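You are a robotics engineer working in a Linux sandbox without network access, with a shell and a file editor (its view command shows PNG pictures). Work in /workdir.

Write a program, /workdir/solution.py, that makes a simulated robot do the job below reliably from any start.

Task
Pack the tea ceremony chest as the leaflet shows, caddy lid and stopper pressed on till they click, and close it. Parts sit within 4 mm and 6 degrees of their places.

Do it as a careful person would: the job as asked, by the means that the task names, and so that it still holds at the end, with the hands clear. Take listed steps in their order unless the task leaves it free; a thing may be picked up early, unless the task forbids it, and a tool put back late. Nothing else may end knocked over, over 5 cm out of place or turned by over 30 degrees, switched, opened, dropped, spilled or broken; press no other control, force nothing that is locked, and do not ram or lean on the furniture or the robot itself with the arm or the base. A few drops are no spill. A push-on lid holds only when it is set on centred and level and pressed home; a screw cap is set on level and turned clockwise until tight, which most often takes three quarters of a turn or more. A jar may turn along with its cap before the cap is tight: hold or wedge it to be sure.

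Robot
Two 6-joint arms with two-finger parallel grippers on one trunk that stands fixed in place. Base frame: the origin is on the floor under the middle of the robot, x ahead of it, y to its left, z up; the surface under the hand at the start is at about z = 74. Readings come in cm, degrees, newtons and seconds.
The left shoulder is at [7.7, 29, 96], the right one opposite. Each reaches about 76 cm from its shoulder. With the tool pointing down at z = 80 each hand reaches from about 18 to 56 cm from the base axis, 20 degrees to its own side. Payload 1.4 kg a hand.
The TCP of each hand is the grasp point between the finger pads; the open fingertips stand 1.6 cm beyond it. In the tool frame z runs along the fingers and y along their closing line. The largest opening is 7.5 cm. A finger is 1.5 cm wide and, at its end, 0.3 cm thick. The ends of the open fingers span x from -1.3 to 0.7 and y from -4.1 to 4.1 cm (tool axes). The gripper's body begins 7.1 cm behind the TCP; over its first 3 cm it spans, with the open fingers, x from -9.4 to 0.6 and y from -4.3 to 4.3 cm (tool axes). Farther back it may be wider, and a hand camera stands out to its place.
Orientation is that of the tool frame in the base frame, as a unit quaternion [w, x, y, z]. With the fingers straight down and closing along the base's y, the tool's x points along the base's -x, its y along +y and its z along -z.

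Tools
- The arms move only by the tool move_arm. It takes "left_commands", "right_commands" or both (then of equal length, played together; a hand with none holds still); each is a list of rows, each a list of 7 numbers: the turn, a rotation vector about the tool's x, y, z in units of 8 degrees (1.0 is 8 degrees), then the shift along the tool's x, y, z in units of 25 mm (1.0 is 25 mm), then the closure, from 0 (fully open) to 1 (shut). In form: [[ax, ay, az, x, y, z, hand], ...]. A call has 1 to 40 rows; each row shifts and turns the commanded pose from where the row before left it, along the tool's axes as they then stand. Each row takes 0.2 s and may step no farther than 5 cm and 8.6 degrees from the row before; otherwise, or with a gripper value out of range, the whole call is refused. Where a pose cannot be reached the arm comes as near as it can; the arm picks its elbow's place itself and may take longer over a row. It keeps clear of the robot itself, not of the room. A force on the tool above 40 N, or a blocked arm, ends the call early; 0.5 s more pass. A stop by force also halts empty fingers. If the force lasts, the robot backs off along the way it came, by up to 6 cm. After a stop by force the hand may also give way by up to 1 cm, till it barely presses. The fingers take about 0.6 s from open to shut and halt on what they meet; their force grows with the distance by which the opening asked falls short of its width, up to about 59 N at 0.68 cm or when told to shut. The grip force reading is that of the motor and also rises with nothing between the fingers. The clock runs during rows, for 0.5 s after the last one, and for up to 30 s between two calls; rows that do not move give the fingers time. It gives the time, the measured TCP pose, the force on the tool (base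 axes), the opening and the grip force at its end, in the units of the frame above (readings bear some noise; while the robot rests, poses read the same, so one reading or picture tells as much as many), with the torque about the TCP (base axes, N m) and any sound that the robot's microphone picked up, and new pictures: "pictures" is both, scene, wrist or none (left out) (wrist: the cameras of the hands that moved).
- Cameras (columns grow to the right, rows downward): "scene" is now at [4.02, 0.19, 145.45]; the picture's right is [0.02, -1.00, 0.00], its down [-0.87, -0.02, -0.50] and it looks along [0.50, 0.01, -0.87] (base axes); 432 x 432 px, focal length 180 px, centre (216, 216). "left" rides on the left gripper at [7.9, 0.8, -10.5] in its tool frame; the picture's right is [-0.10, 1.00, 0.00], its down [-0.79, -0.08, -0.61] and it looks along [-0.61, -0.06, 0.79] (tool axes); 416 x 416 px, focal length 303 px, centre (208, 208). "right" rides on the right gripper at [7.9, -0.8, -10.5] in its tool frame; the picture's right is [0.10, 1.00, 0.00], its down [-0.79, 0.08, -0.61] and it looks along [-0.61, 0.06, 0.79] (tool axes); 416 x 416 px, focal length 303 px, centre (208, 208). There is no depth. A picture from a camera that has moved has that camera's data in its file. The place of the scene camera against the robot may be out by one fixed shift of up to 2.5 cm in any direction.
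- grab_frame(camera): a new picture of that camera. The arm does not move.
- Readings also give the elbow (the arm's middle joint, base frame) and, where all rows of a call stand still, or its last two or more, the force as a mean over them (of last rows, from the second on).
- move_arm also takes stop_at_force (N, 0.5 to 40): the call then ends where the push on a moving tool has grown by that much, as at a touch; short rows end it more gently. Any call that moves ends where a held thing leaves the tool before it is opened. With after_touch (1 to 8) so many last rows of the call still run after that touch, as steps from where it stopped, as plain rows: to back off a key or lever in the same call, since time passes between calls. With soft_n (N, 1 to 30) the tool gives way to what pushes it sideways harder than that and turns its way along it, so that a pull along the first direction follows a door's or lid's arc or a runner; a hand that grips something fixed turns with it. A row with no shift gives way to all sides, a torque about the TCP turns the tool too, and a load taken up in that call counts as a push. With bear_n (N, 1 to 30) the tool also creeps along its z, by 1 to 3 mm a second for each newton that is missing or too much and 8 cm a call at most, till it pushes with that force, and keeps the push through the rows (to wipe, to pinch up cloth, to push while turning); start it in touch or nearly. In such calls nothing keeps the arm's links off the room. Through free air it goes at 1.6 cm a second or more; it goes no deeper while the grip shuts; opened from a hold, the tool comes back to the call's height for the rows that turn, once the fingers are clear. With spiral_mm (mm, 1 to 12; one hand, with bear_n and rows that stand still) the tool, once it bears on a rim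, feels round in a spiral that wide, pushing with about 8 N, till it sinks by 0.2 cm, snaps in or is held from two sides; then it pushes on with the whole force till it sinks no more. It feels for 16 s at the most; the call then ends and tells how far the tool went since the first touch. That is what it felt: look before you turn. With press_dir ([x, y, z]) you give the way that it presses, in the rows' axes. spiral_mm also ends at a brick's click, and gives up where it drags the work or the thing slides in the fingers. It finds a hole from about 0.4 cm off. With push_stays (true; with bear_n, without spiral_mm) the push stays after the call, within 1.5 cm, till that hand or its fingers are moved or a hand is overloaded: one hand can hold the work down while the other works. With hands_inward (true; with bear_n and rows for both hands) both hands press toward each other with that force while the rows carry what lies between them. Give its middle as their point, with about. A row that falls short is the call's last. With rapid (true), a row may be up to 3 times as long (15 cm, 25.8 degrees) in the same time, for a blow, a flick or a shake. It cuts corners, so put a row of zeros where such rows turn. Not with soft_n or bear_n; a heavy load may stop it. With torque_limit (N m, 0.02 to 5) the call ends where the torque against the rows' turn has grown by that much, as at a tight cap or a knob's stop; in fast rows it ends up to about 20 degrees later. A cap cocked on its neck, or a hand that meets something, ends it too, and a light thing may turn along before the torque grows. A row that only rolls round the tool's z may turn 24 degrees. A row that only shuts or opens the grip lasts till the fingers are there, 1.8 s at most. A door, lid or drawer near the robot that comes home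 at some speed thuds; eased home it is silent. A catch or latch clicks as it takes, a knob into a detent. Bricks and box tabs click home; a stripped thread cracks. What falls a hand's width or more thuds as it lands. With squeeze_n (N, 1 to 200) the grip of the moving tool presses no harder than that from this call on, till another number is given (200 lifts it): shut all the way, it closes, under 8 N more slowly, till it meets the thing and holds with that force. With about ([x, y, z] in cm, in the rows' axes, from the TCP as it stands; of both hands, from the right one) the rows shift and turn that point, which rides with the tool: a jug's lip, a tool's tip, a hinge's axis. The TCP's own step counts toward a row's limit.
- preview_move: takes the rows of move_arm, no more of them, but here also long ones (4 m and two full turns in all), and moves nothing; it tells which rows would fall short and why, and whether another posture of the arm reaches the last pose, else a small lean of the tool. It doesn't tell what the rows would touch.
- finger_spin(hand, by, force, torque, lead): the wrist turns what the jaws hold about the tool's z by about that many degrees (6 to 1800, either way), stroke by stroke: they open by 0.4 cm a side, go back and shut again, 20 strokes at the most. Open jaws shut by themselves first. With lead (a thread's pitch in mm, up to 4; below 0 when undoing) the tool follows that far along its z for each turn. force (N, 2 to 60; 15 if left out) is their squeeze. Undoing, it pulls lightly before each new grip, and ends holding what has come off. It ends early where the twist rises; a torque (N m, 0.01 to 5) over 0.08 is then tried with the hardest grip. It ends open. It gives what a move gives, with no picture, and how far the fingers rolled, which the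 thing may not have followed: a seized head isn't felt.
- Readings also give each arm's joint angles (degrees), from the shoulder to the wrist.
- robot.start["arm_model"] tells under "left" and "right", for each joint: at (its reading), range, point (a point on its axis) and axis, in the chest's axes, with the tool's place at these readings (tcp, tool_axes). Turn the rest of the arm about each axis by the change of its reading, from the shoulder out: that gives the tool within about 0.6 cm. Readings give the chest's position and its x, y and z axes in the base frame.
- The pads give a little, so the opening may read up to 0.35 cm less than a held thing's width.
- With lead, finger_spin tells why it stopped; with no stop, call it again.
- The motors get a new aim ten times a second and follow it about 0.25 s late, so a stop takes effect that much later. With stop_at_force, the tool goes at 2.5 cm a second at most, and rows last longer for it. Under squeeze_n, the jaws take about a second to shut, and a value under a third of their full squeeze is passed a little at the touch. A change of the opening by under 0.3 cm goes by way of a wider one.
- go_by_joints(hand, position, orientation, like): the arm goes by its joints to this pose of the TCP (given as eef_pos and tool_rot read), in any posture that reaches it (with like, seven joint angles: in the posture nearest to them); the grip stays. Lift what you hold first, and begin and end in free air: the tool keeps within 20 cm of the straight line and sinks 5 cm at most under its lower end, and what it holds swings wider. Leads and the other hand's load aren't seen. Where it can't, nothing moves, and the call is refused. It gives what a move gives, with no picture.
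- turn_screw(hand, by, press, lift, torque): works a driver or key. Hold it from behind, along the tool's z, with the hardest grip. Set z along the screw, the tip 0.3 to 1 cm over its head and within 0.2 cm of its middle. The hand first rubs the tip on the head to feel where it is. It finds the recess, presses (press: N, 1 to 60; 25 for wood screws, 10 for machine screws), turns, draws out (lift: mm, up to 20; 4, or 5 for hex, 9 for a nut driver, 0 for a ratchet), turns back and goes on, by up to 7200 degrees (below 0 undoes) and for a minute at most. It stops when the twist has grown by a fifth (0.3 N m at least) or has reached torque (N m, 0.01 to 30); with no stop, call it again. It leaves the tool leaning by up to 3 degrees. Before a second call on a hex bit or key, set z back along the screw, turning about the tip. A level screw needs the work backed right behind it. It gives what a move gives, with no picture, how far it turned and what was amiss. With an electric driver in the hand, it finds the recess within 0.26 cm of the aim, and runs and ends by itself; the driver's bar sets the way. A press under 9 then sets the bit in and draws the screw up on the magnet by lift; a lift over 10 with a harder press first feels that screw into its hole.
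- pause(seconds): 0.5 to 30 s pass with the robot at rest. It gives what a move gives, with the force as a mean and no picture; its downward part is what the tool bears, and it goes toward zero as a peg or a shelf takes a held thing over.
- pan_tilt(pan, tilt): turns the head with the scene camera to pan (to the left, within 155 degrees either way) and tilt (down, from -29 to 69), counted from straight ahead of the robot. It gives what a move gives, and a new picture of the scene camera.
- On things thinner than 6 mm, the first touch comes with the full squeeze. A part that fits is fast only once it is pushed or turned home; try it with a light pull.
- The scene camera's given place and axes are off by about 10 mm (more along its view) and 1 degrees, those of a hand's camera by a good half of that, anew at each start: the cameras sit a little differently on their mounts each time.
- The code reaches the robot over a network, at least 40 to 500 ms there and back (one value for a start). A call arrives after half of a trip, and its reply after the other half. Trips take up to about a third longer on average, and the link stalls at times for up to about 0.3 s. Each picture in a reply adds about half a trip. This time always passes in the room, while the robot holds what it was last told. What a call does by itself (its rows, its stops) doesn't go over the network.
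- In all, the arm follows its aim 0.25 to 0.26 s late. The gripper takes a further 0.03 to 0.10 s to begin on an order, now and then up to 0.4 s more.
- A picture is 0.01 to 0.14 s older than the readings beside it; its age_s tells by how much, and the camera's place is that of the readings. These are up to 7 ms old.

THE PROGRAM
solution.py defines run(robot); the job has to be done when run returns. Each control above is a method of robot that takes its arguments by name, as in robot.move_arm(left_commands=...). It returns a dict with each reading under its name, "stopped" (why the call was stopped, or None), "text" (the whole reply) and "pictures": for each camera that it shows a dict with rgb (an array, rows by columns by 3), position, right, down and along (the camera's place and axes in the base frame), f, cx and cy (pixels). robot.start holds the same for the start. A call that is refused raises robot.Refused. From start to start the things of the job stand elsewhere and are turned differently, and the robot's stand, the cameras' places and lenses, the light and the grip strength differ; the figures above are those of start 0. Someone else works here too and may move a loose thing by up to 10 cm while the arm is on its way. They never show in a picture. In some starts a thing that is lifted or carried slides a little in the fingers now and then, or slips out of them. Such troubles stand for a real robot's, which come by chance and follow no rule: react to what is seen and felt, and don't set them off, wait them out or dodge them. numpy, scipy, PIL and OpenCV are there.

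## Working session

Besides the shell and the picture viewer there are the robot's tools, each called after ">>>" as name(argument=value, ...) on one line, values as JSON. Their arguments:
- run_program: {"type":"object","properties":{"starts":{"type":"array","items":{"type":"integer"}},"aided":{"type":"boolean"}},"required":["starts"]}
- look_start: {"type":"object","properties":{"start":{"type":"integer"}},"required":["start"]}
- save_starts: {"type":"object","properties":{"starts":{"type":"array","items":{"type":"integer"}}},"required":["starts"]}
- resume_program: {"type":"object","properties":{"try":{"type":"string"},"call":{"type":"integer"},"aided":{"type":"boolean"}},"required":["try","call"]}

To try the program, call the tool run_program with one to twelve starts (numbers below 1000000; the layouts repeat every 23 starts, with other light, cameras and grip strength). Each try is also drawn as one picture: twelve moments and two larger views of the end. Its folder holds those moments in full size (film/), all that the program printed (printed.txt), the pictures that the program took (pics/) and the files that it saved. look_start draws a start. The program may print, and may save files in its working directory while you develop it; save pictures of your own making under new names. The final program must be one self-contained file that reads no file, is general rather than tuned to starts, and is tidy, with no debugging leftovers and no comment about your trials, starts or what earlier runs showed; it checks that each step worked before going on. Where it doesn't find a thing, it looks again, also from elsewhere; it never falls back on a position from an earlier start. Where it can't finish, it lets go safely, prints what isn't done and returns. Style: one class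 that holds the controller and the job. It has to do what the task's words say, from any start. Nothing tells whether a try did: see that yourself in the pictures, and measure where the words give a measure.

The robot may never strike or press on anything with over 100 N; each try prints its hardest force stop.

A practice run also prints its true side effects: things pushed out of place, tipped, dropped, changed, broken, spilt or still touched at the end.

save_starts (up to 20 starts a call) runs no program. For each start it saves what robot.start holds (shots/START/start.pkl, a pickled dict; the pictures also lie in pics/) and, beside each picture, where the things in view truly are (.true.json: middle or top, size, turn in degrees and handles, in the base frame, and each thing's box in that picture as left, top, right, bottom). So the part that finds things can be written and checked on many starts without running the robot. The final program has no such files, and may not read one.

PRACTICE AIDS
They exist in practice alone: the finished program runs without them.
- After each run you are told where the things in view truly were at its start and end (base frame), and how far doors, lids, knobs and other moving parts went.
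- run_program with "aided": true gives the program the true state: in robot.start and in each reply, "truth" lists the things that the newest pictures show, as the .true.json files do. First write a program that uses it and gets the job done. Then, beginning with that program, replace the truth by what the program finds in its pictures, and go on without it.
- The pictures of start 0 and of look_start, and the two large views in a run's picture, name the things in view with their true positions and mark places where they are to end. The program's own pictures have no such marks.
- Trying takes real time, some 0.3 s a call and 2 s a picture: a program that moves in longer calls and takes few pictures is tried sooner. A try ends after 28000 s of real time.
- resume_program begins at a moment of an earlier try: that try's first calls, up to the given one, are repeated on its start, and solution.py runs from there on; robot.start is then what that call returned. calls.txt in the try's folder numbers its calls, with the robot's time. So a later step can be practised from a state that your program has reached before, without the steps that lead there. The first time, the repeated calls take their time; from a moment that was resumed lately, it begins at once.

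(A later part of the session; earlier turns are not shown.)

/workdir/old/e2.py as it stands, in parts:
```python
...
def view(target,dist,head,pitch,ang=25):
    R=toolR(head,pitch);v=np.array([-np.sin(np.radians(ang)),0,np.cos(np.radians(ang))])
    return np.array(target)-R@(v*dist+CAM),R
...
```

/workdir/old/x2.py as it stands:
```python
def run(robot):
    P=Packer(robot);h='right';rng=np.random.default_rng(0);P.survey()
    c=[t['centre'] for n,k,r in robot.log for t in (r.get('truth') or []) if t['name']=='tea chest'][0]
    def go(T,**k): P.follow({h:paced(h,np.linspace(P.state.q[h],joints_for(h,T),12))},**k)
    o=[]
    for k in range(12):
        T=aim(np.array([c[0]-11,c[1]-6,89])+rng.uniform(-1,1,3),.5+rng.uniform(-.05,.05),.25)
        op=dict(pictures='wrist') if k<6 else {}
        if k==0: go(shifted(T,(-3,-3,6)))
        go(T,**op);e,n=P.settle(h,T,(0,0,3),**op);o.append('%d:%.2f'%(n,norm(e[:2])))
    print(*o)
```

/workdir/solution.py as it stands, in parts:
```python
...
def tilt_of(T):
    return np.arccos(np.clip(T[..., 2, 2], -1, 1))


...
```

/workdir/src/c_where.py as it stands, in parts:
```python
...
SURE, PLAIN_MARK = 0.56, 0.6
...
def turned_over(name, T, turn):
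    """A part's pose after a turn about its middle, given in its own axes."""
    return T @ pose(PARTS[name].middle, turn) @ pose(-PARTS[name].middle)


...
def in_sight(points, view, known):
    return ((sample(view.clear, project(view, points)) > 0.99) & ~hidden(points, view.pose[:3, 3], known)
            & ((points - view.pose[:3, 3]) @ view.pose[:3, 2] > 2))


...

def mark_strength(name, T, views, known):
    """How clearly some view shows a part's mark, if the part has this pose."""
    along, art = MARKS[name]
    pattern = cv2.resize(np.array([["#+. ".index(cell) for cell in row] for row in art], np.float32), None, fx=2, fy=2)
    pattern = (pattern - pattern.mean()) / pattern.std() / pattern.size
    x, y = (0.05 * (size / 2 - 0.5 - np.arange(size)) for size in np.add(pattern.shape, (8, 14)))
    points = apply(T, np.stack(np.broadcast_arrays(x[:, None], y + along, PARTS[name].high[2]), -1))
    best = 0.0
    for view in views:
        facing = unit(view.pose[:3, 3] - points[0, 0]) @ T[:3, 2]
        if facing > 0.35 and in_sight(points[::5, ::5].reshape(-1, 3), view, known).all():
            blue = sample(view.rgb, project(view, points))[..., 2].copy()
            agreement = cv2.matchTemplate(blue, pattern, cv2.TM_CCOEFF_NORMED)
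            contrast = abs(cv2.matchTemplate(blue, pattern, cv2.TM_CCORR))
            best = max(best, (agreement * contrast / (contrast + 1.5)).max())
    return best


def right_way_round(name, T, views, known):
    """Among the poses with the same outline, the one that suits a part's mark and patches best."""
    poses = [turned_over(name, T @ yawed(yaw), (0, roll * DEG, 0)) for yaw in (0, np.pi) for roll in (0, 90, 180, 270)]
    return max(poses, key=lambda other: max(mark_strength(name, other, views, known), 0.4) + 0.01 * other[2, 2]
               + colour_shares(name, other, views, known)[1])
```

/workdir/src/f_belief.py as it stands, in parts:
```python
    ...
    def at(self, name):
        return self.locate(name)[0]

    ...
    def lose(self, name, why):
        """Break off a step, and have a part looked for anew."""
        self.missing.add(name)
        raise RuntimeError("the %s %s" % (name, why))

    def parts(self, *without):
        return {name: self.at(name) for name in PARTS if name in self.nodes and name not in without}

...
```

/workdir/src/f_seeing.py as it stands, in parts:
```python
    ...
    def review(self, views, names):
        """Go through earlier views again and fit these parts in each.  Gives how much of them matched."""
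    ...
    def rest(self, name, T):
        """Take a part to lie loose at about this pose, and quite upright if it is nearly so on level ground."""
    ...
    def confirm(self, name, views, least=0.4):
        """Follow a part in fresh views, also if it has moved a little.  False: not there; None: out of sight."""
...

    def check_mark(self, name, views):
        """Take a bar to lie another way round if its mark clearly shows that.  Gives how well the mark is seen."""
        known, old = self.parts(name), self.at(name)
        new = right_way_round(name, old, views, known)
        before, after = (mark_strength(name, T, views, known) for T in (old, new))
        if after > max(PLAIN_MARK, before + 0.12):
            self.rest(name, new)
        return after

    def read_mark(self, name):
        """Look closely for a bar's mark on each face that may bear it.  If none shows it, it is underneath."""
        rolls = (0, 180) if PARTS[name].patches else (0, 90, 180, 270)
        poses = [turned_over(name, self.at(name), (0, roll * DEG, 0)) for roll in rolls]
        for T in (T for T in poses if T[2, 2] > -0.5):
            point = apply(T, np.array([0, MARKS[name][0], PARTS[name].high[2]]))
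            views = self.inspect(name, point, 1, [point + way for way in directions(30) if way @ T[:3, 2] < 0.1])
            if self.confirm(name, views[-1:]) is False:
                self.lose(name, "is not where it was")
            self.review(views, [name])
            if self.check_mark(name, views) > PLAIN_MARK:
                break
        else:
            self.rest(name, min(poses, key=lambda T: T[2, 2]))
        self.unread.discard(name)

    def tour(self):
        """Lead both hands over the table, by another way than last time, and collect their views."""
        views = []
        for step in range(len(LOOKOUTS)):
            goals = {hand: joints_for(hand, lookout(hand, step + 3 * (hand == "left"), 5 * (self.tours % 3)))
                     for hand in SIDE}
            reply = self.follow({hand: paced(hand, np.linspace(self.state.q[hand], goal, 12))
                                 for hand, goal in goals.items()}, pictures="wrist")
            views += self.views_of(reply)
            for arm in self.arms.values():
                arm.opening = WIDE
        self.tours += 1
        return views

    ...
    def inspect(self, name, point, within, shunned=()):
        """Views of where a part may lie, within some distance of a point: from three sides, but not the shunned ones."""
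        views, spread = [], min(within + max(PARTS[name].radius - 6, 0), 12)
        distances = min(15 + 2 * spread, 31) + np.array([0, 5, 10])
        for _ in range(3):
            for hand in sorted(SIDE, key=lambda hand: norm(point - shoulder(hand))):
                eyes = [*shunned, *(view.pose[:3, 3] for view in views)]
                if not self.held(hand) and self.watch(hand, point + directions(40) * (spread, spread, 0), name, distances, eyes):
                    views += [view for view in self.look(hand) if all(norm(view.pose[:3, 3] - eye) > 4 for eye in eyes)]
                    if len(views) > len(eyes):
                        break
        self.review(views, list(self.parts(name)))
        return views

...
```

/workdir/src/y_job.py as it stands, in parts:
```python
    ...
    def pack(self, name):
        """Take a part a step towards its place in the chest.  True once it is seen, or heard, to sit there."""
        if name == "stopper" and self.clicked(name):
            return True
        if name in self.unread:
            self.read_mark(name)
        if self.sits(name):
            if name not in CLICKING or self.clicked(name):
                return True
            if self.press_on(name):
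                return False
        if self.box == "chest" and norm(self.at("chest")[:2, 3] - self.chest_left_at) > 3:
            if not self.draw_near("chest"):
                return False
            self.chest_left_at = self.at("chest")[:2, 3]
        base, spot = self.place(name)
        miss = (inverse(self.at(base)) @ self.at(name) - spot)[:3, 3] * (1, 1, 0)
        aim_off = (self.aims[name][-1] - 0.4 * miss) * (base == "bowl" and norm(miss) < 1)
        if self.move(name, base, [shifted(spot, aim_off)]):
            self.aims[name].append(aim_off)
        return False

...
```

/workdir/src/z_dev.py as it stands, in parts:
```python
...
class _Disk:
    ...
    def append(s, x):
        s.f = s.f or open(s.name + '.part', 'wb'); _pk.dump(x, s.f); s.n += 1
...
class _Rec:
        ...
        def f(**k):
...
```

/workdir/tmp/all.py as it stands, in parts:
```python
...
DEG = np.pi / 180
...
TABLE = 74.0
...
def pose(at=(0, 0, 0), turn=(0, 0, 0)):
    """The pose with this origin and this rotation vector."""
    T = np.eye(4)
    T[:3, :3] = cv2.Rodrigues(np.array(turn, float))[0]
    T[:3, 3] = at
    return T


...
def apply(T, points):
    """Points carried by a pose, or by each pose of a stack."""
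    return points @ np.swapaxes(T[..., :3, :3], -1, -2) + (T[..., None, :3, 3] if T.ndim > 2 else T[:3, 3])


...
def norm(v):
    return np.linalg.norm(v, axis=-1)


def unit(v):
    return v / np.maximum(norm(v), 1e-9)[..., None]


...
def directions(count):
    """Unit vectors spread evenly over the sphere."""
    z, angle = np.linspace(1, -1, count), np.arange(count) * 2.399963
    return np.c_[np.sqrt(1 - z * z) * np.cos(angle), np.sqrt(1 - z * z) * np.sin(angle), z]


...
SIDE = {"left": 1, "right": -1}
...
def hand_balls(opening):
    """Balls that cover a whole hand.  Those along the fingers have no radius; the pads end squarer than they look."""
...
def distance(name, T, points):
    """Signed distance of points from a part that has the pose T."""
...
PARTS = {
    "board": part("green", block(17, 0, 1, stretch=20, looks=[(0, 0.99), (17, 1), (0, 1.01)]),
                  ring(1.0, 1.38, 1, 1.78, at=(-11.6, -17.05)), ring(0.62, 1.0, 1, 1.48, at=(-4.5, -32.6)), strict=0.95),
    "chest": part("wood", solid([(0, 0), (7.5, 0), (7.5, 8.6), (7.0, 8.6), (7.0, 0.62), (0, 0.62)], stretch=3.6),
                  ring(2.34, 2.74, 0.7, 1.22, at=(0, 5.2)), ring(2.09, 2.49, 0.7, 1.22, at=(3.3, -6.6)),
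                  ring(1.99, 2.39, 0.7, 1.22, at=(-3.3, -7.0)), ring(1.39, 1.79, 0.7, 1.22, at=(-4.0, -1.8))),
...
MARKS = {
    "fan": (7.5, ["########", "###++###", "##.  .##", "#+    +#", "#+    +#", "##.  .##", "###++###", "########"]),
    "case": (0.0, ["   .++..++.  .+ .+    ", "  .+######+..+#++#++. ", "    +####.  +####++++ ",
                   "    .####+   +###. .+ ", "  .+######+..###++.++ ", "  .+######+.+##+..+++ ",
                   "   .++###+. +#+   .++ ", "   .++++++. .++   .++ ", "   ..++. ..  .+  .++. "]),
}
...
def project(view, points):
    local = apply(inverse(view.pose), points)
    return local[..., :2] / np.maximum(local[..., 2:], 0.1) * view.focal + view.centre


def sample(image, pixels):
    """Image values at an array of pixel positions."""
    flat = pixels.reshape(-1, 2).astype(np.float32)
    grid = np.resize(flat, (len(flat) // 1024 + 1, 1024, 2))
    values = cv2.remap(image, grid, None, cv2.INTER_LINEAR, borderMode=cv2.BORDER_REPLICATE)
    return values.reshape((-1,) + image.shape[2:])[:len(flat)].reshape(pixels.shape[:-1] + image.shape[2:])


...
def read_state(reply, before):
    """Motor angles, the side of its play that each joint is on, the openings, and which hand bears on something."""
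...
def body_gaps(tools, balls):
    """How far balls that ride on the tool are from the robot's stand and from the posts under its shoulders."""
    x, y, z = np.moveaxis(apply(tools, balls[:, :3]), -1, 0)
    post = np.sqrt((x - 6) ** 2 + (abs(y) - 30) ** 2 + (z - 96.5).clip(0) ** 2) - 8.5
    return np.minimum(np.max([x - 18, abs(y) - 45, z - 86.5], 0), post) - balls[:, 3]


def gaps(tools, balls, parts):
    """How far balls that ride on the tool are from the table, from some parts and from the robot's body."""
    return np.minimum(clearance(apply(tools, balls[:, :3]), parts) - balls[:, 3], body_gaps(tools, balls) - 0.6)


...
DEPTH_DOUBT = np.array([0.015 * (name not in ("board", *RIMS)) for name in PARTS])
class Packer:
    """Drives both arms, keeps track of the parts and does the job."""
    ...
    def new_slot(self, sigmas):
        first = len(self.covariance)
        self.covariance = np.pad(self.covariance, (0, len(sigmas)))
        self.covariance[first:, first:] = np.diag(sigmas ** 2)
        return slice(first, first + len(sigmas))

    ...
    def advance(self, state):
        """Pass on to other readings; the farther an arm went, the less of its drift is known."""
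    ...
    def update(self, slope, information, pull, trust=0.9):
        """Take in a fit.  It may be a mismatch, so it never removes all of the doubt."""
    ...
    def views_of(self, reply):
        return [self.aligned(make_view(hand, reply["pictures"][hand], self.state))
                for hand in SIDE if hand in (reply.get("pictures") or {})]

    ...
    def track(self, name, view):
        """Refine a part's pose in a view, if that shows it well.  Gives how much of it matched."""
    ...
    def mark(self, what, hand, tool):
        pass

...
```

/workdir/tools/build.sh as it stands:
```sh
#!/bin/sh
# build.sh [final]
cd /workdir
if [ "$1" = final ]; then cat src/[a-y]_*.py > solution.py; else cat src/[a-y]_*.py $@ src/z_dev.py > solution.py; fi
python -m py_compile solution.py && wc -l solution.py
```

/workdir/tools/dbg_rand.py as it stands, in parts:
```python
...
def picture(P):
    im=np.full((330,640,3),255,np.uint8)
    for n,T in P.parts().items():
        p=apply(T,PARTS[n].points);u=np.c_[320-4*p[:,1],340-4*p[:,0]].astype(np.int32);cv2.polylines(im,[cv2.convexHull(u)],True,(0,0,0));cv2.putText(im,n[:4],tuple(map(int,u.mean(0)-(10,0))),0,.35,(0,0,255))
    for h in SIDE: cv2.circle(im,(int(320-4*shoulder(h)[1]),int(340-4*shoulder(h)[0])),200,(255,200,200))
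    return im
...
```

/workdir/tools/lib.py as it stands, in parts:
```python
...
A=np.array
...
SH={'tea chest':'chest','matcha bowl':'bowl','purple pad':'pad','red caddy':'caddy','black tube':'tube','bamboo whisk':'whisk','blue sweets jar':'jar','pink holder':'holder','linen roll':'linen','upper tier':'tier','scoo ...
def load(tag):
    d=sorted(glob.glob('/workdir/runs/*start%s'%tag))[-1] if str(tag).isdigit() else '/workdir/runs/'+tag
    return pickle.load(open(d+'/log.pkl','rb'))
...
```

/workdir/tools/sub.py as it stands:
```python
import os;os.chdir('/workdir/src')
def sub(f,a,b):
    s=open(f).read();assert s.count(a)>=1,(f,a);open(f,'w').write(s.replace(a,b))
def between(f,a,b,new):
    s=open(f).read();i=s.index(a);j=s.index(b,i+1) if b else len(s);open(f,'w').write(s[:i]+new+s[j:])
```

```bash
cd /workdir/src; PYTHONPATH=../tools python - <<'E'
from sub import *
between('c_where.py','def mark_strength(','def right_way_round(','''def mark_pictures(name, T, views, known):
    """The place of a bar's mark as each view that faces it shows it, in cells of half a millimetre."""
    along, art = MARKS[name]
    x, y = (0.05 * (size / 2 - 0.5 - np.arange(size)) for size in (2 * len(art) + 8, 2 * len(art[0]) + 14))
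    points = apply(T, np.stack(np.broadcast_arrays(x[:, None], y + along, PARTS[name].high[2]), -1))
    return [sample(view.rgb, project(view, points)) for view in views
            if unit(view.pose[:3, 3] - points[0, 0]) @ T[:3, 2] > 0.35
            and in_sight(points[::5, ::5].reshape(-1, 3), view, known).all()]


def mark_match(name, picture):
    """How clearly a picture of its place shows a bar's mark."""
    shades = np.array([["#+. ".index(cell) for cell in row] for row in MARKS[name][1]], np.float32)
    pattern, blue = cv2.resize(shades, None, fx=2, fy=2), picture[..., 2].copy()
    pattern = (pattern - pattern.mean()) / pattern.std() / pattern.size
    contrast = abs(cv2.matchTemplate(blue, pattern, cv2.TM_CCORR))
    return (cv2.matchTemplate(blue, pattern, cv2.TM_CCOEFF_NORMED) * contrast / (contrast + 1.5)).max()


def rivet_size(picture):
    """The area of the grey spot in a picture of the fan's end, as a share of that of the rivet's head."""
    orange = picture[..., 0] - picture[..., 2]
    inner = cv2.GaussianBlur(orange, (0, 0), 3)[6:-6, 6:-6]
    middle = np.add(np.unravel_index(inner.argmin(), inner.shape), 6)
    far = norm(np.moveaxis(np.indices(orange.shape), 0, -1) - middle)
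    return (1 - orange[far < 7.6] / max(np.median(orange[(far > 7.6) & (far < 11)]), 1)).sum() / 46


def mark_strength(name, T, views, known):
    """How clearly some view shows a bar's mark, if it has this pose.  The fan's rivet shows underneath as well."""
    faces = [T, turned_over(name, T, (0, np.pi, 0))] if name == "fan" else [T]
    return max((mark_match(name, picture) for face in faces for picture in mark_pictures(name, face, views, known)), default=0)


def top_sign(name, T, views, known):
    """How much the close ones of some views speak for a bar's top being where this pose has it."""
    point = apply(T, np.array([0, MARKS[name][0], 0]))
    pictures = mark_pictures(name, T, [view for view in views if norm(view.pose[:3, 3] - point) < 32], known)
    return max((rivet_size(picture) if name == "fan" else mark_match(name, picture) for picture in pictures
                if name != "fan" or mark_match(name, picture) > 0.45), default=PLAIN_MARK + 0.01 * T[2, 2])


''')
between('f_seeing.py','    def check_mark(','    def tour(','''    def check_mark(self, name, views):
        """Take a bar to lie another way round if its mark clearly shows that."""
        known, old = self.parts(name), self.at(name)
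        new = right_way_round(name, old, views, known)
        if mark_strength(name, new, views, known) > max(PLAIN_MARK, mark_strength(name, old, views, known) + 0.12):
            self.rest(name, new)

    def find_top(self, name):
        """Look closely at each face of a bar that may be its top.  If none of them is, the top is underneath."""
        rolls = [turned_over(name, np.eye(4), (0, roll * DEG, 0)) for roll in range(0, 360, 180 if name == "fan" else 90)]
        views, signs = [], [0]
        for face in self.at(name) @ rolls:
            if face[2, 2] > -0.5 and max(signs) < PLAIN_MARK + 0.15:
                point = apply(face, np.array([0, MARKS[name][0], PARTS[name].high[2]]))
                views += self.inspect(name, point, 1, [point + way for way in directions(30) if way @ face[:3, 2] < 0.1])
                if self.confirm(name, views[-1:]) is False:
                    self.lose(name, "is not where it was")
                self.review(views, [name])
                self.check_mark(name, views)
                signs = [top_sign(name, T, views, self.parts(name)) for T in self.at(name) @ rolls]
        if np.argmax(signs):
            self.rest(name, self.at(name) @ rolls[np.argmax(signs)])
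        self.unread.discard(name)

''')
sub('f_seeing.py','if len(views) > len(eyes):','if len(shunned) + len(views) > len(eyes):')
sub('y_job.py','self.read_mark(name)','self.find_top(name)')
E
cd ..; cat tools/lib.py | head -60; cat tools/t_plan.py; cat tmp/x.py; cat src/f_belief.py
```

```text
import sys,glob,pickle,time,os
sys.path.insert(0,'/workdir/tools')
os.environ['OMP_NUM_THREADS']='1';os.environ['OPENBLAS_NUM_THREADS']='1'
_s=''.join(open(f).read() for f in sorted(glob.glob('/workdir/src/[a-y]_*.py')));open('/workdir/tmp/all.py','w').write(_s);exec(compile(_s,'/workdir/tmp/all.py','exec'));cv2.setNumThreads(1)
np.set_printoptions(precision=2,suppress=True,linewidth=170)
A=np.array
def overlay(view,traces,s=2,crop=None):
    im=cv2.resize(view.rgb.clip(0,255).astype(np.uint8),None,fx=s,fy=s,interpolation=cv2.INTER_CUBIC)[:,:,::-1].copy()
    for t in traces:
        for u,o in zip(t.pixels,t.outline):
            x,y=np.round((u+.5)*s-.5).astype(int);im[y:y+1+(s>1.5),x:x+1+(s>1.5)]=(255,0,255) if o else (255,255,0)
    return im
def montage(ims,c,f='/workdir/tmp/m.png'):
    H=max(i.shape[0] for i in ims);W=max(i.shape[1] for i in ims);c=min(c,len(ims));m=np.zeros((H*-(-len(ims)//c),W*c,3),np.uint8)
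    for k,i in enumerate(ims): m[k//c*H:k//c*H+i.shape[0],k%c*W:k%c*W+i.shape[1]]=i
    cv2.imwrite(f,m)
def qpose(r,h):
    from scipy.spatial.transform import Rotation as Rot
    w,x,y,z=r[h+'_tool_rot'];return pose(r[h+'_eef_pos'],Rot.from_quat([x,y,z,w]).as_rotvec())
def rawview(pic,T):
    cl=np.pad(np.ones(np.array(pic['rgb'].shape[:2])-6,np.float32),3)
    return Record(rgb=cv2.GaussianBlur(pic['rgb'].astype(np.float32),(0,0),.6),pose=T,focal=pic['f'],centre=A([pic['cx'],pic['cy']])-.5,clear=cl,gains=np.ones(3))

SH={'tea chest':'chest','matcha bowl':'bowl','purple pad':'pad','red caddy':'caddy','black tube':'tube','bamboo whisk':'whisk','blue sweets jar':'jar','pink holder':'holder','linen roll':'linen','upper tier':'tier','scoop case':'case','folded hand fan':'fan','chest lid':'lid','caddy lid':'cap','straw stopper':'stopper','green work board':'board'}
def load(tag):
    d=sorted(glob.glob('/workdir/runs/*start%s'%tag))[-1] if str(tag).isdigit() else '/workdir/runs/'+tag
    return pickle.load(open(d+'/log.pkl','rb'))
def first_truth(l):
    T={}
    for n,k,r in l[::-1]:
        for t in r.get('truth') or []:
            if t['name'] in SH: T[SH[t['name']]]=t
    return T
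def tpose(n,t):
    z=t['foot_top_z'][0];return yawed((t['yaw']+90)*DEG*(not PARTS[n].round),[*t['centre'][:2],z])

sys.modules['__main__'].Refused=type('Refused',(Exception,),{})
from lib import *
import lib,layouts,io,contextlib
class Fake:
    class Refused(Exception): pass
    def __init__(s): s.start=pickle.load(open('/workdir/shots/0/start.pkl','rb'))
def world(s):
    tr={SH[n]:t for n,t in layouts.truth(s).items() if n in SH};W={};b=tr['board']
    if 'holder' not in tr: tr['holder']=dict(centre=[64,25,76],tilt=0,yaw=0,foot_top_z=[74])
    if 'tube' not in tr: tr['tube']=dict(centre=[57.1,-27.5,77],tilt=0,yaw=0,foot_top_z=[75])
    for n in PARTS:
        t=tr[n];T=tpose(n,t)
        if t['tilt']:
            if not PARTS[n].round: c=[about_middle(n,A(t['centre']),yawed((t['yaw']+90)*DEG)@pose(turn=t['tilt']*DEG*A([np.sin(a),np.cos(a),0]))) for a in np.arange(0,360,3)*DEG]
            elif t['tilt']>60: c=[about_middle(n,A(t['centre']),yawed((t['yaw']%180-90)*DEG)@pose(turn=(0,t['tilt']*DEG,0)))]
            else: c=[about_middle(n,A(t['centre']),yawed(a)@pose(turn=(0,t['tilt']*DEG,0))) for a in np.arange(0,360,10)*DEG]
            T=max(c,key=lambda T:clearance(apply(T,PARTS[n].points),{'board':W['board']}).min())
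        W[n]=T
    return W
class Sim(Packer):
    rows=0;worst=(9,'')
    def survey(s):
        for h in SIDE: s.anchor(h);s.put(h+' base',pose((s.rng.normal()*.9,0,0))@s.at(h+' base'));s.arms[h].errors[0]=s.rng.normal(size=6)*STRAIN_DOUBT[0]
        for n,T in s.W.items(): s.put(n,T,None if n=='board' else 'board')
    def anchor(s,h): s.arms[h].lost=False
    def look(s,*h): s.rows+=3*len(h);return []
    def confirm(s,*a): return True
    def press_on(s,n): s.clicks+=1;return True
    def insert(s,h,b,spot,e): s.line(h,s.tool_for(s.held(h),b,spot))
    def search(s,n): s.missing.discard(n);n in MARKS or s.out.append('SEARCH')
    def rake(s,n):
        s.out.append('RAKE');s.quiet=1;Packer.rake(s,n);s.quiet=0;T=s.at(n);s.put(n,shifted(T,-5*unit((T[:3,3]-shoulder('right'))*[1,1,0])),'board');return False
    quiet=0
    def follow(s,paths,free=True,rest=0,**o):
        for h,p in paths.items():
            s.rows+=len(p)+5;n=s.held(h)
            T=A([s.at(h+' base')@forward(h,q+(strains(h,q,np.zeros(6))*s.arms[h].errors[:4]).sum(0))[0] for q in p]);g=gaps(T,hand_balls(s.state.opening[h]),s.parts(n)).min()
            if g<-.12 and not s.quiet: s.out.append('HIT%.1f'%g)
            if n and not s.quiet:
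                g=clearance(apply(T@s.nodes[n].local,PARTS[n].points),s.parts(n,*s.contents(n))).min()
                if g<-.2: s.out.append('PHIT%.1f'%g)
            a=s.arm_gap(h,p[::2])
            if a<2: s.out.append('ARM%.1f'%a)
            s.state.q[h]=p[-1];s.state.strains[h]=strains(h,p[-1],np.zeros(6))
            if not n: s.state.opening[h]=s.arms[h].opening
    def send(s,c,**o): s.rows+=6;return {}
    def set_opening(s,h,o): s.rows+=10;s.arms[h].opening=o;s.state.opening[h]=o or s.w
    def pick(s,n,plan):
        s.w=plan.width;G=plan.tool;T=s.at(n)@G
        s.out.append('%s%s:%.1f/%.0f'%(plan.hand[0].upper(),n[:4],apply(G,PAD)[2],np.arctan2(-G[2,0],-G[2,2])/DEG)+('' if plan.last else '>'));return Packer.pick(s,n,plan)
    def watch(s,*a,**k):
        r=Packer.watch(s,*a,**k)
        if not r: s.out.append('NOWATCH')
        return r
def one(a):
    a,*flip=str(a).split(':');a=int(a);P=Sim(Fake());P.W=world(a%23)
    for n in flip: T=P.W[n];P.W[n]=turned_over(n,T,(np.pi,0,0))
    P.rng=np.random.default_rng(a);P.out=[];t=time.time();lib.print=lambda *x:P.out.append('\n   !'+' '.join(map(str,x)))
    try: P.work()
    except Exception as e:
        import traceback;P.out.append('\n   FAIL '+(str(e) if isinstance(e,RuntimeError) else traceback.format_exc()[-700:]))
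    o=[x for k,x in enumerate(P.out) if x not in P.out[max(0,k-3):k]]
    if 'brief' in os.environ: o=[x for k,x in enumerate(o) if ':' not in x or '>' in x or '!' in x or 'FAIL' in x or (k+1<len(o) and ':' not in o[k+1])]
    return '%d chest%s sim%.0fs cpu%.0fs '%(a,P.at('chest')[:2,3].round(),P.rows*.2,time.time()-t)+' '.join(o)
if __name__=='__main__':
    from multiprocessing import Pool
    for o in Pool(2).imap(one,sys.argv[1:] or range(23)): print(o,flush=True)
def _stop(self, name, step, tries=3, _p=Packer.persist):
    if _D.clock > 2600: raise OSError('time')
    return _p(self, name, step, 8)
Packer.persist = _stop
    # ---------------------------------------------------------------------------- belief
    # One Kalman filter holds the errors of both arms and the poses of all cameras and parts.
    # Each pose is kept relative to what carries it: a hand, another part, or the room (None).

    def new_slot(self, sigmas):
        first = len(self.covariance)
        self.covariance = np.pad(self.covariance, (0, len(sigmas)))
        self.covariance[first:, first:] = np.diag(sigmas ** 2)
        return slice(first, first + len(sigmas))

    def note(self, reply):
        self.advance(read_state(reply, self.state))
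        sounds = reply.get("heard") or ""
        self.clicks += sounds.count("snap") - sounds.count("pop")
        return reply

    def advance(self, state):
        """Pass on to other readings; the farther an arm went, the less of its drift is known."""
        before, self.state = self.state, state
        for hand, arm in self.arms.items():
            keep = np.exp(-abs(self.state.q[hand] - before.q[hand]).max() / (30 * DEG))
            drift = np.arange(arm.slot.stop - 6, arm.slot.stop)
            arm.errors[-1] *= keep
            self.covariance[drift] *= keep
            self.covariance[:, drift] *= keep
            self.covariance[drift, drift] += (1 - keep ** 2) * DRIFT ** 2

    def locate(self, name):
        """A pose in the base frame, and its twist for each of the filter's unknowns."""
        slope = np.zeros((6, len(self.covariance)))
        if name is None:
            return np.eye(4), slope
        if name in SIDE:
            causes = np.vstack([self.state.strains[name], np.ones(6)])
            T, _, twists = forward(name, self.state.q[name] + (causes * self.arms[name].errors).sum(0))
            base, slope = self.locate(name + " base")
            slope[:, self.arms[name].slot] = adjoint(base) @ np.hstack([twists * cause for cause in causes])
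            return base @ T, slope
        node = self.nodes[name]
        T, slope = self.locate(node.parent)
        slope[:, node.slot] = adjoint(T @ node.local)
        return T @ node.local, slope

    def at(self, name):
        return self.locate(name)[0]

    def motor_joints(self, hand, T):
        """The motor angles that truly bring the tool to a pose."""
        q, errors = joints_for(hand, inverse(self.at(hand + " base")) @ T), self.arms[hand].errors
        return q - (strains(hand, q, self.state.play[hand]) * errors[:-1]).sum(0) - errors[-1]

    def body(self, hand, q=None, fingers=False):
        """Balls that cover an arm at its present motor angles, or at others."""
        balls = arm_balls(hand, (self.state.q[hand] if q is None else q) + self.arms[hand].errors[0],
                          hand_balls(self.state.opening[hand]) if fingers else HAND_BALLS)
        return np.c_[apply(self.at(hand + " base"), balls[:, :3]), balls[:, 3]]

    def relation(self, name, reference):
        """How each unknown moves a thing, in its own axes, against another."""
        T, slope = self.locate(name)
        return adjoint(inverse(T)) @ (slope - self.locate(reference)[1])

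    def put(self, name, T, parent=None):
        """Take a thing to be exactly at a pose, carried by parent."""
        slot = self.nodes[name].slot if name in self.nodes else self.new_slot(np.zeros(6))
        self.nodes[name] = Record(parent=parent, local=inverse(self.at(parent)) @ T, slot=slot)
        self.covariance[slot] = self.covariance[:, slot] = 0

    def attach(self, name, parent):
        """Hand a thing over to another carrier, keeping all that is known of its pose."""
        node, change = self.nodes[name], np.eye(len(self.covariance))
        change[node.slot] = self.relation(name, parent)
        self.covariance = change @ self.covariance @ change.T
        node.parent, node.local = parent, inverse(self.at(parent)) @ self.at(name)

    def loosen(self, name, shift, turn, frame=None):
        """Allow that a thing has moved by about so much, in the axes of a frame or in its own."""
        slot = self.nodes[name].slot
        self.covariance[slot, slot] += scatter(shift, turn, None if frame is None else inverse(self.at(name)) @ frame)

    def update(self, slope, information, pull, trust=0.9):
        """Take in a fit.  It may be a mismatch, so it never removes all of the doubt."""
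        across = self.covariance @ slope.T
        gain = across @ inverse(np.eye(6) + information @ (slope @ across + FIT_FLOOR))
        step = gain @ pull
        self.covariance -= trust * gain @ information @ across.T
        self.covariance = (self.covariance + self.covariance.T) / 2
        for arm in self.arms.values():
            arm.errors += step[arm.slot].reshape(-1, 6)
            arm.depth_errors += step[arm.depth_slot]
        for node in self.nodes.values():
            node.local = node.local @ nudge(step[node.slot])

    def lose(self, name, why):
        """Break off a step, and have a part looked for anew."""
        self.missing.add(name)
        raise RuntimeError("the %s %s" % (name, why))

    def parts(self, *without):
        return {name: self.at(name) for name in PARTS if name in self.nodes and name not in without}

    def contents(self, carrier):
        direct = [name for name in PARTS if name in self.nodes and self.nodes[name].parent == carrier]
        return direct + [inner for name in direct for inner in self.contents(name)]

    def held(self, hand):
        return next(iter(self.contents(hand)), None)
```

```bash
cd /workdir/tools; cat > t_top.py <<'E'
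from lib import *
from snapview import *
def one(tag):
    l=load(tag);S=pickle.load(open('/workdir/runs/%s/snaps.pkl'%tag,'rb'));ks=sorted(S);out=[]
    tr=lambda i,n:next((t for j in range(i,-1,-1) for t in l[j][2].get('truth') or [] if SH.get(t['name'])==n),None)
    N=open('/workdir/runs/%s/notes.txt'%tag).read().split('\n')
    for n in MARKS:
      seen=[ks[0]]+[int(x.split()[0]) for x in N if 'see %s True'%n in x];first=([int(x.split()[0]) for x in N if '== '+n in x]+[0])[0]
      for i in [*range(1,ks[0]+1),*range(first,seen[-1]+1)]:
        if not l[i][2].get('pictures'): continue
        k=min(j for j in seen if j>=i);P=Packer.__new__(Packer);vars(P).update(pickle.loads(S[k]))
        if P.nodes[n].parent in SIDE or not tr(i,n) or tr(i,n)['centre']!=tr(k,n)['centre']: continue
        if not hasattr(P.arms['left'],'depth_slot'):
            for a in P.arms.values(): a.depth_errors,a.depth_slot=0*DEPTH_DOUBT,P.new_slot(DEPTH_DOUBT)
        j=max(j for j in range(i+1) if 'left_eef_pos' in l[j][2]);P.advance(read_state(l[j][2],P.state))
        for v in P.views_of(l[i][2]):
            P.track('board',v);P.track(n,v)
            for r in (0,180) if n=='fan' else (0,90,270):
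                T=turned_over(n,P.at(n),(0,r*DEG,0));s=top_sign(n,T,[v],P.parts(n));d=v.pose[:3,3]-apply(T,A([0,MARKS[n][0],1.6]))
                if s!=PLAIN_MARK+.01*T[2,2]: out.append((n,tag[-2:],i,tr(i,n)['tilt'],r,round(norm(d)),round(unit(d)@T[:3,2],1),round(float(s),2)))
    return out
if __name__=='__main__':
    from multiprocessing import Pool
    R=sum(Pool(2).map(one,sys.argv[1:]),[])
    for n in MARKS:
        for side in (0,1):
            top=[x for x in R if x[3]<30 and x[0]==n and bool(x[4])==side]
            if top: print(n,side,len(top),np.percentile([x[7] for x in top],[0,10,25,50,90,100]))
    print(*[x for x in R if x[3]>=30],sep='\n')
E
time python t_top.py $(cd ../runs; ls -d 033_* 030_start48)
```

```text
fan 0 8 [0.93 0.93 0.94 0.95 1.01 1.02]
case 0 39 [0.8  0.84 0.84 0.86 0.88 0.89]
case 1 1 [0.1 0.1 0.1 0.1 0.1 0.1]
('fan', '48', 540, 180, 0, 27, np.float64(0.7), 0.55)
('fan', '48', 546, 180, 0, 29, np.float64(0.7), 0.55)
('fan', '71', 496, 90, 0, 28, np.float64(0.5), 1.13)
('fan', '71', 522, 90, 180, 28, np.float64(0.5), 0.36)
('fan', '71', 525, 90, 0, 27, np.float64(0.6), 1.07)
('fan', '71', 560, 90, 180, 27, np.float64(0.6), 0.91)
('fan', '71', 592, 90, 0, 28, np.float64(0.5), 1.19)
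real	0m15.510s
user	0m26.270s
sys	0m1.871s
```

```bash
cd /workdir/src; PYTHONPATH=../tools python - <<'E'
from sub import *
sub('c_where.py','.sum() / 46','.sum() / 52')
E
cd ../tools; time python t_plan.py 2 25 48 71 | cut -c1-700; brief=1 python t_rand.py 9,12, | cut -c1-500
```

```text
2 chest[39. -1.] sim629s cpu41s Llid:2.3/25 Lches:7.0/25 Rtube:4.4/25 Rbowl:4.7/25 Lhold:3.3/10 Rjar:4.8/15 Rstop:1.8/15 Rpad:1.1/15 Rwhis:5.8/15 Rcadd:2.3/20 Rline:4.8/5 Rcap:1.1/15 Ltier:1.7/15 Lfan:0.8/177> HIT-0.6 HIT-0.2 Lfan:1.5/15 Lcase:1.5/15 Llid:2.3/25
25 chest[39. -1.] sim630s cpu40s Llid:2.3/25 Lches:7.0/25 Rtube:4.4/25 Rbowl:4.7/25 Lhold:3.3/5 Rjar:4.8/15 Rstop:1.8/15 Rpad:1.1/15 Rwhis:5.8/15 Rcadd:2.3/20 Rline:4.8/5 Rcap:1.1/15 Ltier:1.7/15 Lfan:0.8/177> HIT-0.2 Lfan:1.5/15 Lcase:1.5/15 Llid:2.3/25
48 chest[39. -1.] sim623s cpu36s Llid:2.3/25 Lches:7.0/25 Rtube:4.4/25 Rbowl:4.7/25 Lhold:3.3/10 Rjar:4.8/15 Rstop:1.8/15 Rpad:1.1/15 Rwhis:5.8/15 Rcadd:2.3/20 Rline:4.8/5 Rcap:1.1/15 Ltier:1.7/25 Lfan:0.8/177> HIT-0.8 HIT-0.2 Lfan:1.5/15 Lcase:1.5/25 Llid:2.3/25
71 chest[39. -1.] sim630s cpu38s Llid:2.3/25 Lches:7.0/25 Rtube:4.4/25 Rbowl:4.7/25 Lhold:3.3/10 Rjar:4.8/15 Rstop:1.8/15 Rpad:1.1/15 Rwhis:5.8/15 Rcadd:2.3/20 Rline:4.8/5 Rcap:1.1/15 Ltier:1.7/15 Lfan:0.8/177> HIT-0.3 HIT-0.2 Lfan:1.5/15 Lcase:1.5/25 Llid:2.3/25
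9 b[44. -2.] 25s Rline:1.2/130> HIT-0.3 Lcase:1.1/0> HIT-1.3
real	1m19.202s
user	2m29.761s
sys	0m2.984s
```

```bash
cd /workdir/tools; python - <<'E'
import re
s=open('t_plan.py').read()
s=s.replace("if g<-.12 and not s.quiet: s.out.append('HIT%.1f'%g)","""if g<-.12 and not s.quiet:
                B=hand_balls(s.state.opening[h]);G=gaps(T,B,s.parts(n));i,j=np.unravel_index(G.argmin(),G.shape);x=apply(T[i],B[j,:3])
                w=min([(distance(m,X,x[None]).min(),m) for m,X in s.parts(n).items()]+[(x[2]-TABLE,'table'),(body_gaps(T[i],B)[j]+B[j,3]-.6,'body')])[1]
                s.out.append('HIT%.1f(%s %d/%d %s %s)'%(g,w,i,len(T),B[j].round(1),n))""")
open('t_plan.py','w').write(s)
E
brief=1 python t_plan.py 2 48 | cut -c1-700; brief=1 python t_rand.py 9, | cut -c1-500; cat ../src/g_motion.py
```

```text
2 chest[39. -1.] sim629s cpu38s Lfan:0.8/177> HIT-0.6(body 20/44 [  7.9   0.  -10.5   1.7] fan) HIT-0.2(table 0/4 [ 0.6 -2.3  1.6  0. ] None)
48 chest[39. -1.] sim623s cpu36s Lfan:0.8/177> HIT-0.8(body 22/43 [  7.9   0.  -10.5   1.7] fan) HIT-0.2(table 0/4 [ 0.6 -2.3  1.6  0. ] None)
9 b[44. -2.] 27s Rline:1.2/130> HIT-0.3(board 1/3 [ 0.7 -1.7  1.   0. ] None) Lcase:1.1/0> HIT-1.3(body 12/49 [  7.9   0.  -10.5   1.7] case)
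    # ---------------------------------------------------------------------------- motion

    def anchor(self, hand):
        """Give an arm in free air a known command again, by an absolute move to where it is."""
        arm, q = self.arms[hand], self.state.q[hand]
        T = forward(hand, q)[0]
        turn = twist_of(T)[3:]
        quaternion = np.r_[np.cos(norm(turn) / 2), unit(turn) * np.sin(norm(turn) / 2)]
        with suppress(self.robot.Refused):
            self.note(self.robot.go_by_joints(hand=hand, position=T[:3, 3].tolist(), orientation=quaternion.tolist(),
                                              like=np.insert(q / DEG, 2, 0).tolist()))
            arm.command, arm.lost = q, False

    def send(self, commands, **options):
        """Play a list of joint commands for each of the given hands."""
        rows = {hand: rows_between(hand, [self.arms[hand].command, *path], self.arms[hand].opening)
                for hand, path in commands.items()}
        length, starts = max(map(len, rows.values())), {hand: self.at(hand)[:3, 3] for hand in SIDE}
        for own in rows.values():
            own += [[0.0] * 6 + own[-1][6:]] * (length - len(own))
        for first in range(0, length, 40):
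            reply = self.note(self.robot.move_arm(**{hand + "_commands": own[first:first + 40]
                                                     for hand, own in rows.items()}, **options))
            short = bool(reply["stopped"]) or any("out of reach" in key for key in reply)
            if short:
                break
        for hand, path in commands.items():
            arm = self.arms[hand]
            arm.command = self.state.q[hand] if short else path[-1]
            arm.lost |= short
        for hand, arm in self.arms.items():
            name = self.held(hand)
            if name and self.state.opening[hand] < max(arm.width - 0.6, 0.3 * arm.width):
                back = (starts[hand] - self.at(hand)[:3, 3]) * (1, 1, 0)
                T = shifted(self.at(name), back * 5 / max(norm(back), 10))
                self.put(name, shifted(T, -UP * depth_under(name, T, self.parts(name))), "board")
                self.lose(name, "slipped out of the fingers")
        if short:
            raise RuntimeError("an arm was stopped on its way")
        return reply

    def leads(self, hand, q):
        """How far each joint's command must be ahead of it to move it down, and to move it up."""
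        load = strains(hand, q, 0)[2]
        return np.outer([-1, 1], BAND + 0.07 * DEG * abs(load)) + 0.025 * DEG * load + self.arms[hand].leads.T

    def follow(self, paths, free=True, rest=0, **options):
        """Move through lists of motor angles, commanding each joint ahead by its friction."""
        commands, ways, before = {}, {}, self.state.q
        for hand, path in paths.items():
            commands[hand], way = [], np.zeros(6)
            for q, step in zip(path, np.diff([before[hand], *path], axis=0)):
                way = np.where(abs(step) > 0.02 * DEG, np.sign(step), way * (step * way > 0))
                down, up = self.leads(hand, q)
                commands[hand].append(q + (up + down) / 2 + way * (up - down) / 2)
            commands[hand] += commands[hand][-1:] * rest
            ways[hand] = way
        reply = self.send(commands, **options)
        for hand in paths:
            self.learn_friction(hand, ways[hand], self.state.q[hand] - before[hand], free and not self.state.bearing[hand])
        return reply

    def learn_friction(self, hand, way, gone, free):
        """After a move in free air, note how far behind its command each joint came to rest."""
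        arm, q = self.arms[hand], self.state.q[hand]
        keep = np.exp(-0.02 - abs(gone).max() / (60 * DEG))
        arm.leads, arm.doubt = keep * arm.leads, keep ** 2 * arm.doubt + (1 - keep ** 2) * BAND_DOUBT
        for j, misses in enumerate((arm.command - q - self.leads(hand, q)).T):
            slid = abs(gone[j]) > 0.15 * DEG and abs(gone).max() < 4 * DEG
            edge = int((gone[j] if slid else way[j] or misses.sum()) > 0)
            if free and (slid or way[j] or misses.prod() > 0):
                gain = arm.doubt[j, edge] / (arm.doubt[j, edge, edge] + LANDING[j] ** 2)
                arm.leads[j] += gain * misses[edge]
                arm.doubt[j] -= np.outer(gain, arm.doubt[j, edge])

    def levers(self, hand, point):
        """How each joint shifts a point of the tool and turns the tool, in base axes."""
        tool, _, twists = forward(hand, self.state.q[hand])
        return adjoint(pose(-apply(tool, point))) @ twists

    def settle(self, hand, goal, point, tolerances, tries, slant=UP):
        """Creep up on a tool pose till a point of the tool is close to its place: across a slant, along it, and in angle."""
        wanted = forward(hand, self.reach(hand, goal))[0]
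        scale = np.diag(1 / np.repeat(tolerances, (2, 1, 2, 1)))
        scale[:2, 2] = -slant[:2] / tolerances[0]
        for _ in range(tries):
            q = self.state.q[hand]
            tool = forward(hand, q)[0]
            if self.state.bearing[hand]:
                wanted = shifted(wanted, UP * max(apply(tool - wanted, point)[2] + 0.07, 0))
            error = scale @ np.r_[apply(wanted, point) - apply(tool, point), twist_of(wanted @ inverse(tool))[3:]]
            doubt = np.sqrt(self.arms[hand].doubt.diagonal(0, 1, 2).T + LANDING ** 2)
            step = cheapest_step(scale @ self.levers(hand, point), error, 0.6 * doubt)
            if norm(error) < 1.5 or not step.any():
                break
            self.follow({hand: [q + 0.7 * step, q + step]}, rest=1)

    def reach(self, hand, T):
        q = self.motor_joints(hand, T)
        if joint_room(q) < 0.5 * DEG:
            raise RuntimeError("the %s hand cannot reach %s" % (hand, T[:3, 3].round()))
        return q

    def line(self, hand, *goals, speed=0.35, free=True):
        """Move the tool along straight lines through some poses."""
        path = [self.state.q[hand]]
        for start, goal in zip((self.at(hand), *goals), goals):
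            step = twist_of(inverse(start) @ goal)
            path += [self.reach(hand, start @ nudge(step * share)) for share in np.linspace(0, 1, 7)[1:]]
        self.make_way(hand, path[2::2], ARM_GAP - 0.8)
        self.follow({hand: paced(hand, path, speed)}, free, rest=1)

    def safe_height(self):
        """The height above which nothing stands, wherever the parts are."""
        return self.at(self.box)[2, 3] + RIMS[self.box] if self.box in self.nodes else TABLE + 10

    def route(self, hand, goal):
        """The lowest arched joint path to a goal that keeps the hand and its load clear of the parts, and well above them."""
        name, start, base = self.held(hand), self.state.q[hand], self.at(hand + " base")
        balls, parts, best = hand_balls(self.state.opening[hand]), self.parts(*self.contents(hand)), (-1.0, None)
        if name:
            balls = np.vstack([balls, np.pad(apply(self.nodes[name].local, PARTS[name].points), ((0, 0), (0, 1)))])
        for height in TABLE + np.arange(6, 37, 2):
            path = rounded(hand, [start, raised(hand, start, height), raised(hand, goal, height), goal])
            tools = np.array([base @ forward(hand, q + self.arms[hand].errors[0])[0] for q in path])
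            points, away = apply(tools, balls[:, :3]), norm(tools[:, None, :2, 3] - tools[[0, -1], :2, 3])
            room = np.min([clearance(points, parts) - balls[:, 3], body_gaps(tools, balls) + 3,
                           2 + (points[..., 2] - self.safe_height()) / 4], -1)
            spare = (room - np.minimum(2.5, (room[:, None, [0, -1]] + 0.25 * away - 0.3).min(-1))).min()
            best = max(best, (spare, path), key=lambda pair: pair[0])
            if spare >= 0:
                break
        if best[1] is None:
            raise RuntimeError("the %s hand has no free way" % hand)
        return best[1]

    def arm_gap(self, hand, path, others=()):
        """How near an arm comes, along a joint path, to the other one: as it stands, and at some other angles."""
        own, other = (np.vstack([arm_balls(arm, q, OPEN_HAND) for q in angles])
                      for arm, angles in ((hand, path), (OTHER[hand], [self.state.q[OTHER[hand]], *others])))
        return (cdist(own[:, :3], other[:, :3]) - own[:, 3:] - other[:, 3]).min()

    def make_way(self, hand, path, gap):
        """Park the other arm if it is idle and near a joint path of this one."""
        for outward in (15, 55):
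            if not self.held(OTHER[hand]) and self.arm_gap(hand, path) < gap:
                self.park(OTHER[hand], outward)

    def travel(self, hand, T):
        """Take a hand over the parts to a pose."""
        if self.arms[hand].lost:
            self.anchor(hand)
        path = self.route(hand, self.reach(hand, T))
        self.make_way(hand, path, ARM_GAP)
        self.follow({hand: paced(hand, path, 0.6 if self.held(hand) else 0.9)}, rest=1)
        self.anchor(hand)

    def park(self, hand, outward=15):
        """Swing an idle arm out to its own side, by the way that leaves it most room."""
        if self.arms[hand].lost:
            self.anchor(hand)
        q, goal = self.state.q[hand], joints_for(hand, parked(hand, outward))
        up, out = raised(hand, q, TABLE + 17) - q, np.eye(6)[0] * np.clip(goal[0] - q[0], -25 * DEG, 0)

        def room(path):
            tools = np.array([self.at(hand) @ inverse(forward(hand, q)[0]) @ forward(hand, step)[0] for step in path])
            return min(self.arm_gap(hand, path) - 1.5, gaps(tools, OPEN_HAND, self.parts()).min(), 2)

        paths = [rounded(hand, [q, q + first, q + up + out, goal]) for first in (up, up + out / 3, up + out, out / 3, out)]
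        self.follow({hand: paced(hand, max(paths, key=lambda path: room(path[2:]) + room(path[6:])))})

    def set_opening(self, hand, opening):
        self.arms[hand].opening = min(opening, WIDE)
        self.send({hand: [self.arms[hand].command]}, squeeze_n=SQUEEZE)

    def relax(self, hand):
        """Take the strain off an arm that bears on something."""
        self.send({hand: [self.state.q[hand]]})
```

```bash
cd /workdir; cat tmp/x.py > tmp/x2.py; cat >> tmp/x2.py <<'E'
def _opt(self, name, T, ways, margin, _o=Packer.options):
    r = _o(self, name, T, ways, margin)
    if name in MARKS and tilt_of(T) < 0.5:
        first = vars(self).setdefault('_first' + name, self.at(name))
        if norm((T - first)[:2, 3]) < 1.0 and norm((T - self.at(name))[:2, 3]) < 0.01 and np.isfinite(r[:, ways.prices >= 7].min()): r[:, ways.prices < 7] = np.inf
    return r
Packer.options = _opt
E
tools/build.sh tmp/x2.py; python -c "import ast;ast.parse(open('solution.py').read())"; df -h /workdir | tail -1; du -sh runs
```

```text
2492 solution.py
/dev/vda        252G   23G   60G  28% /
18G	runs
```

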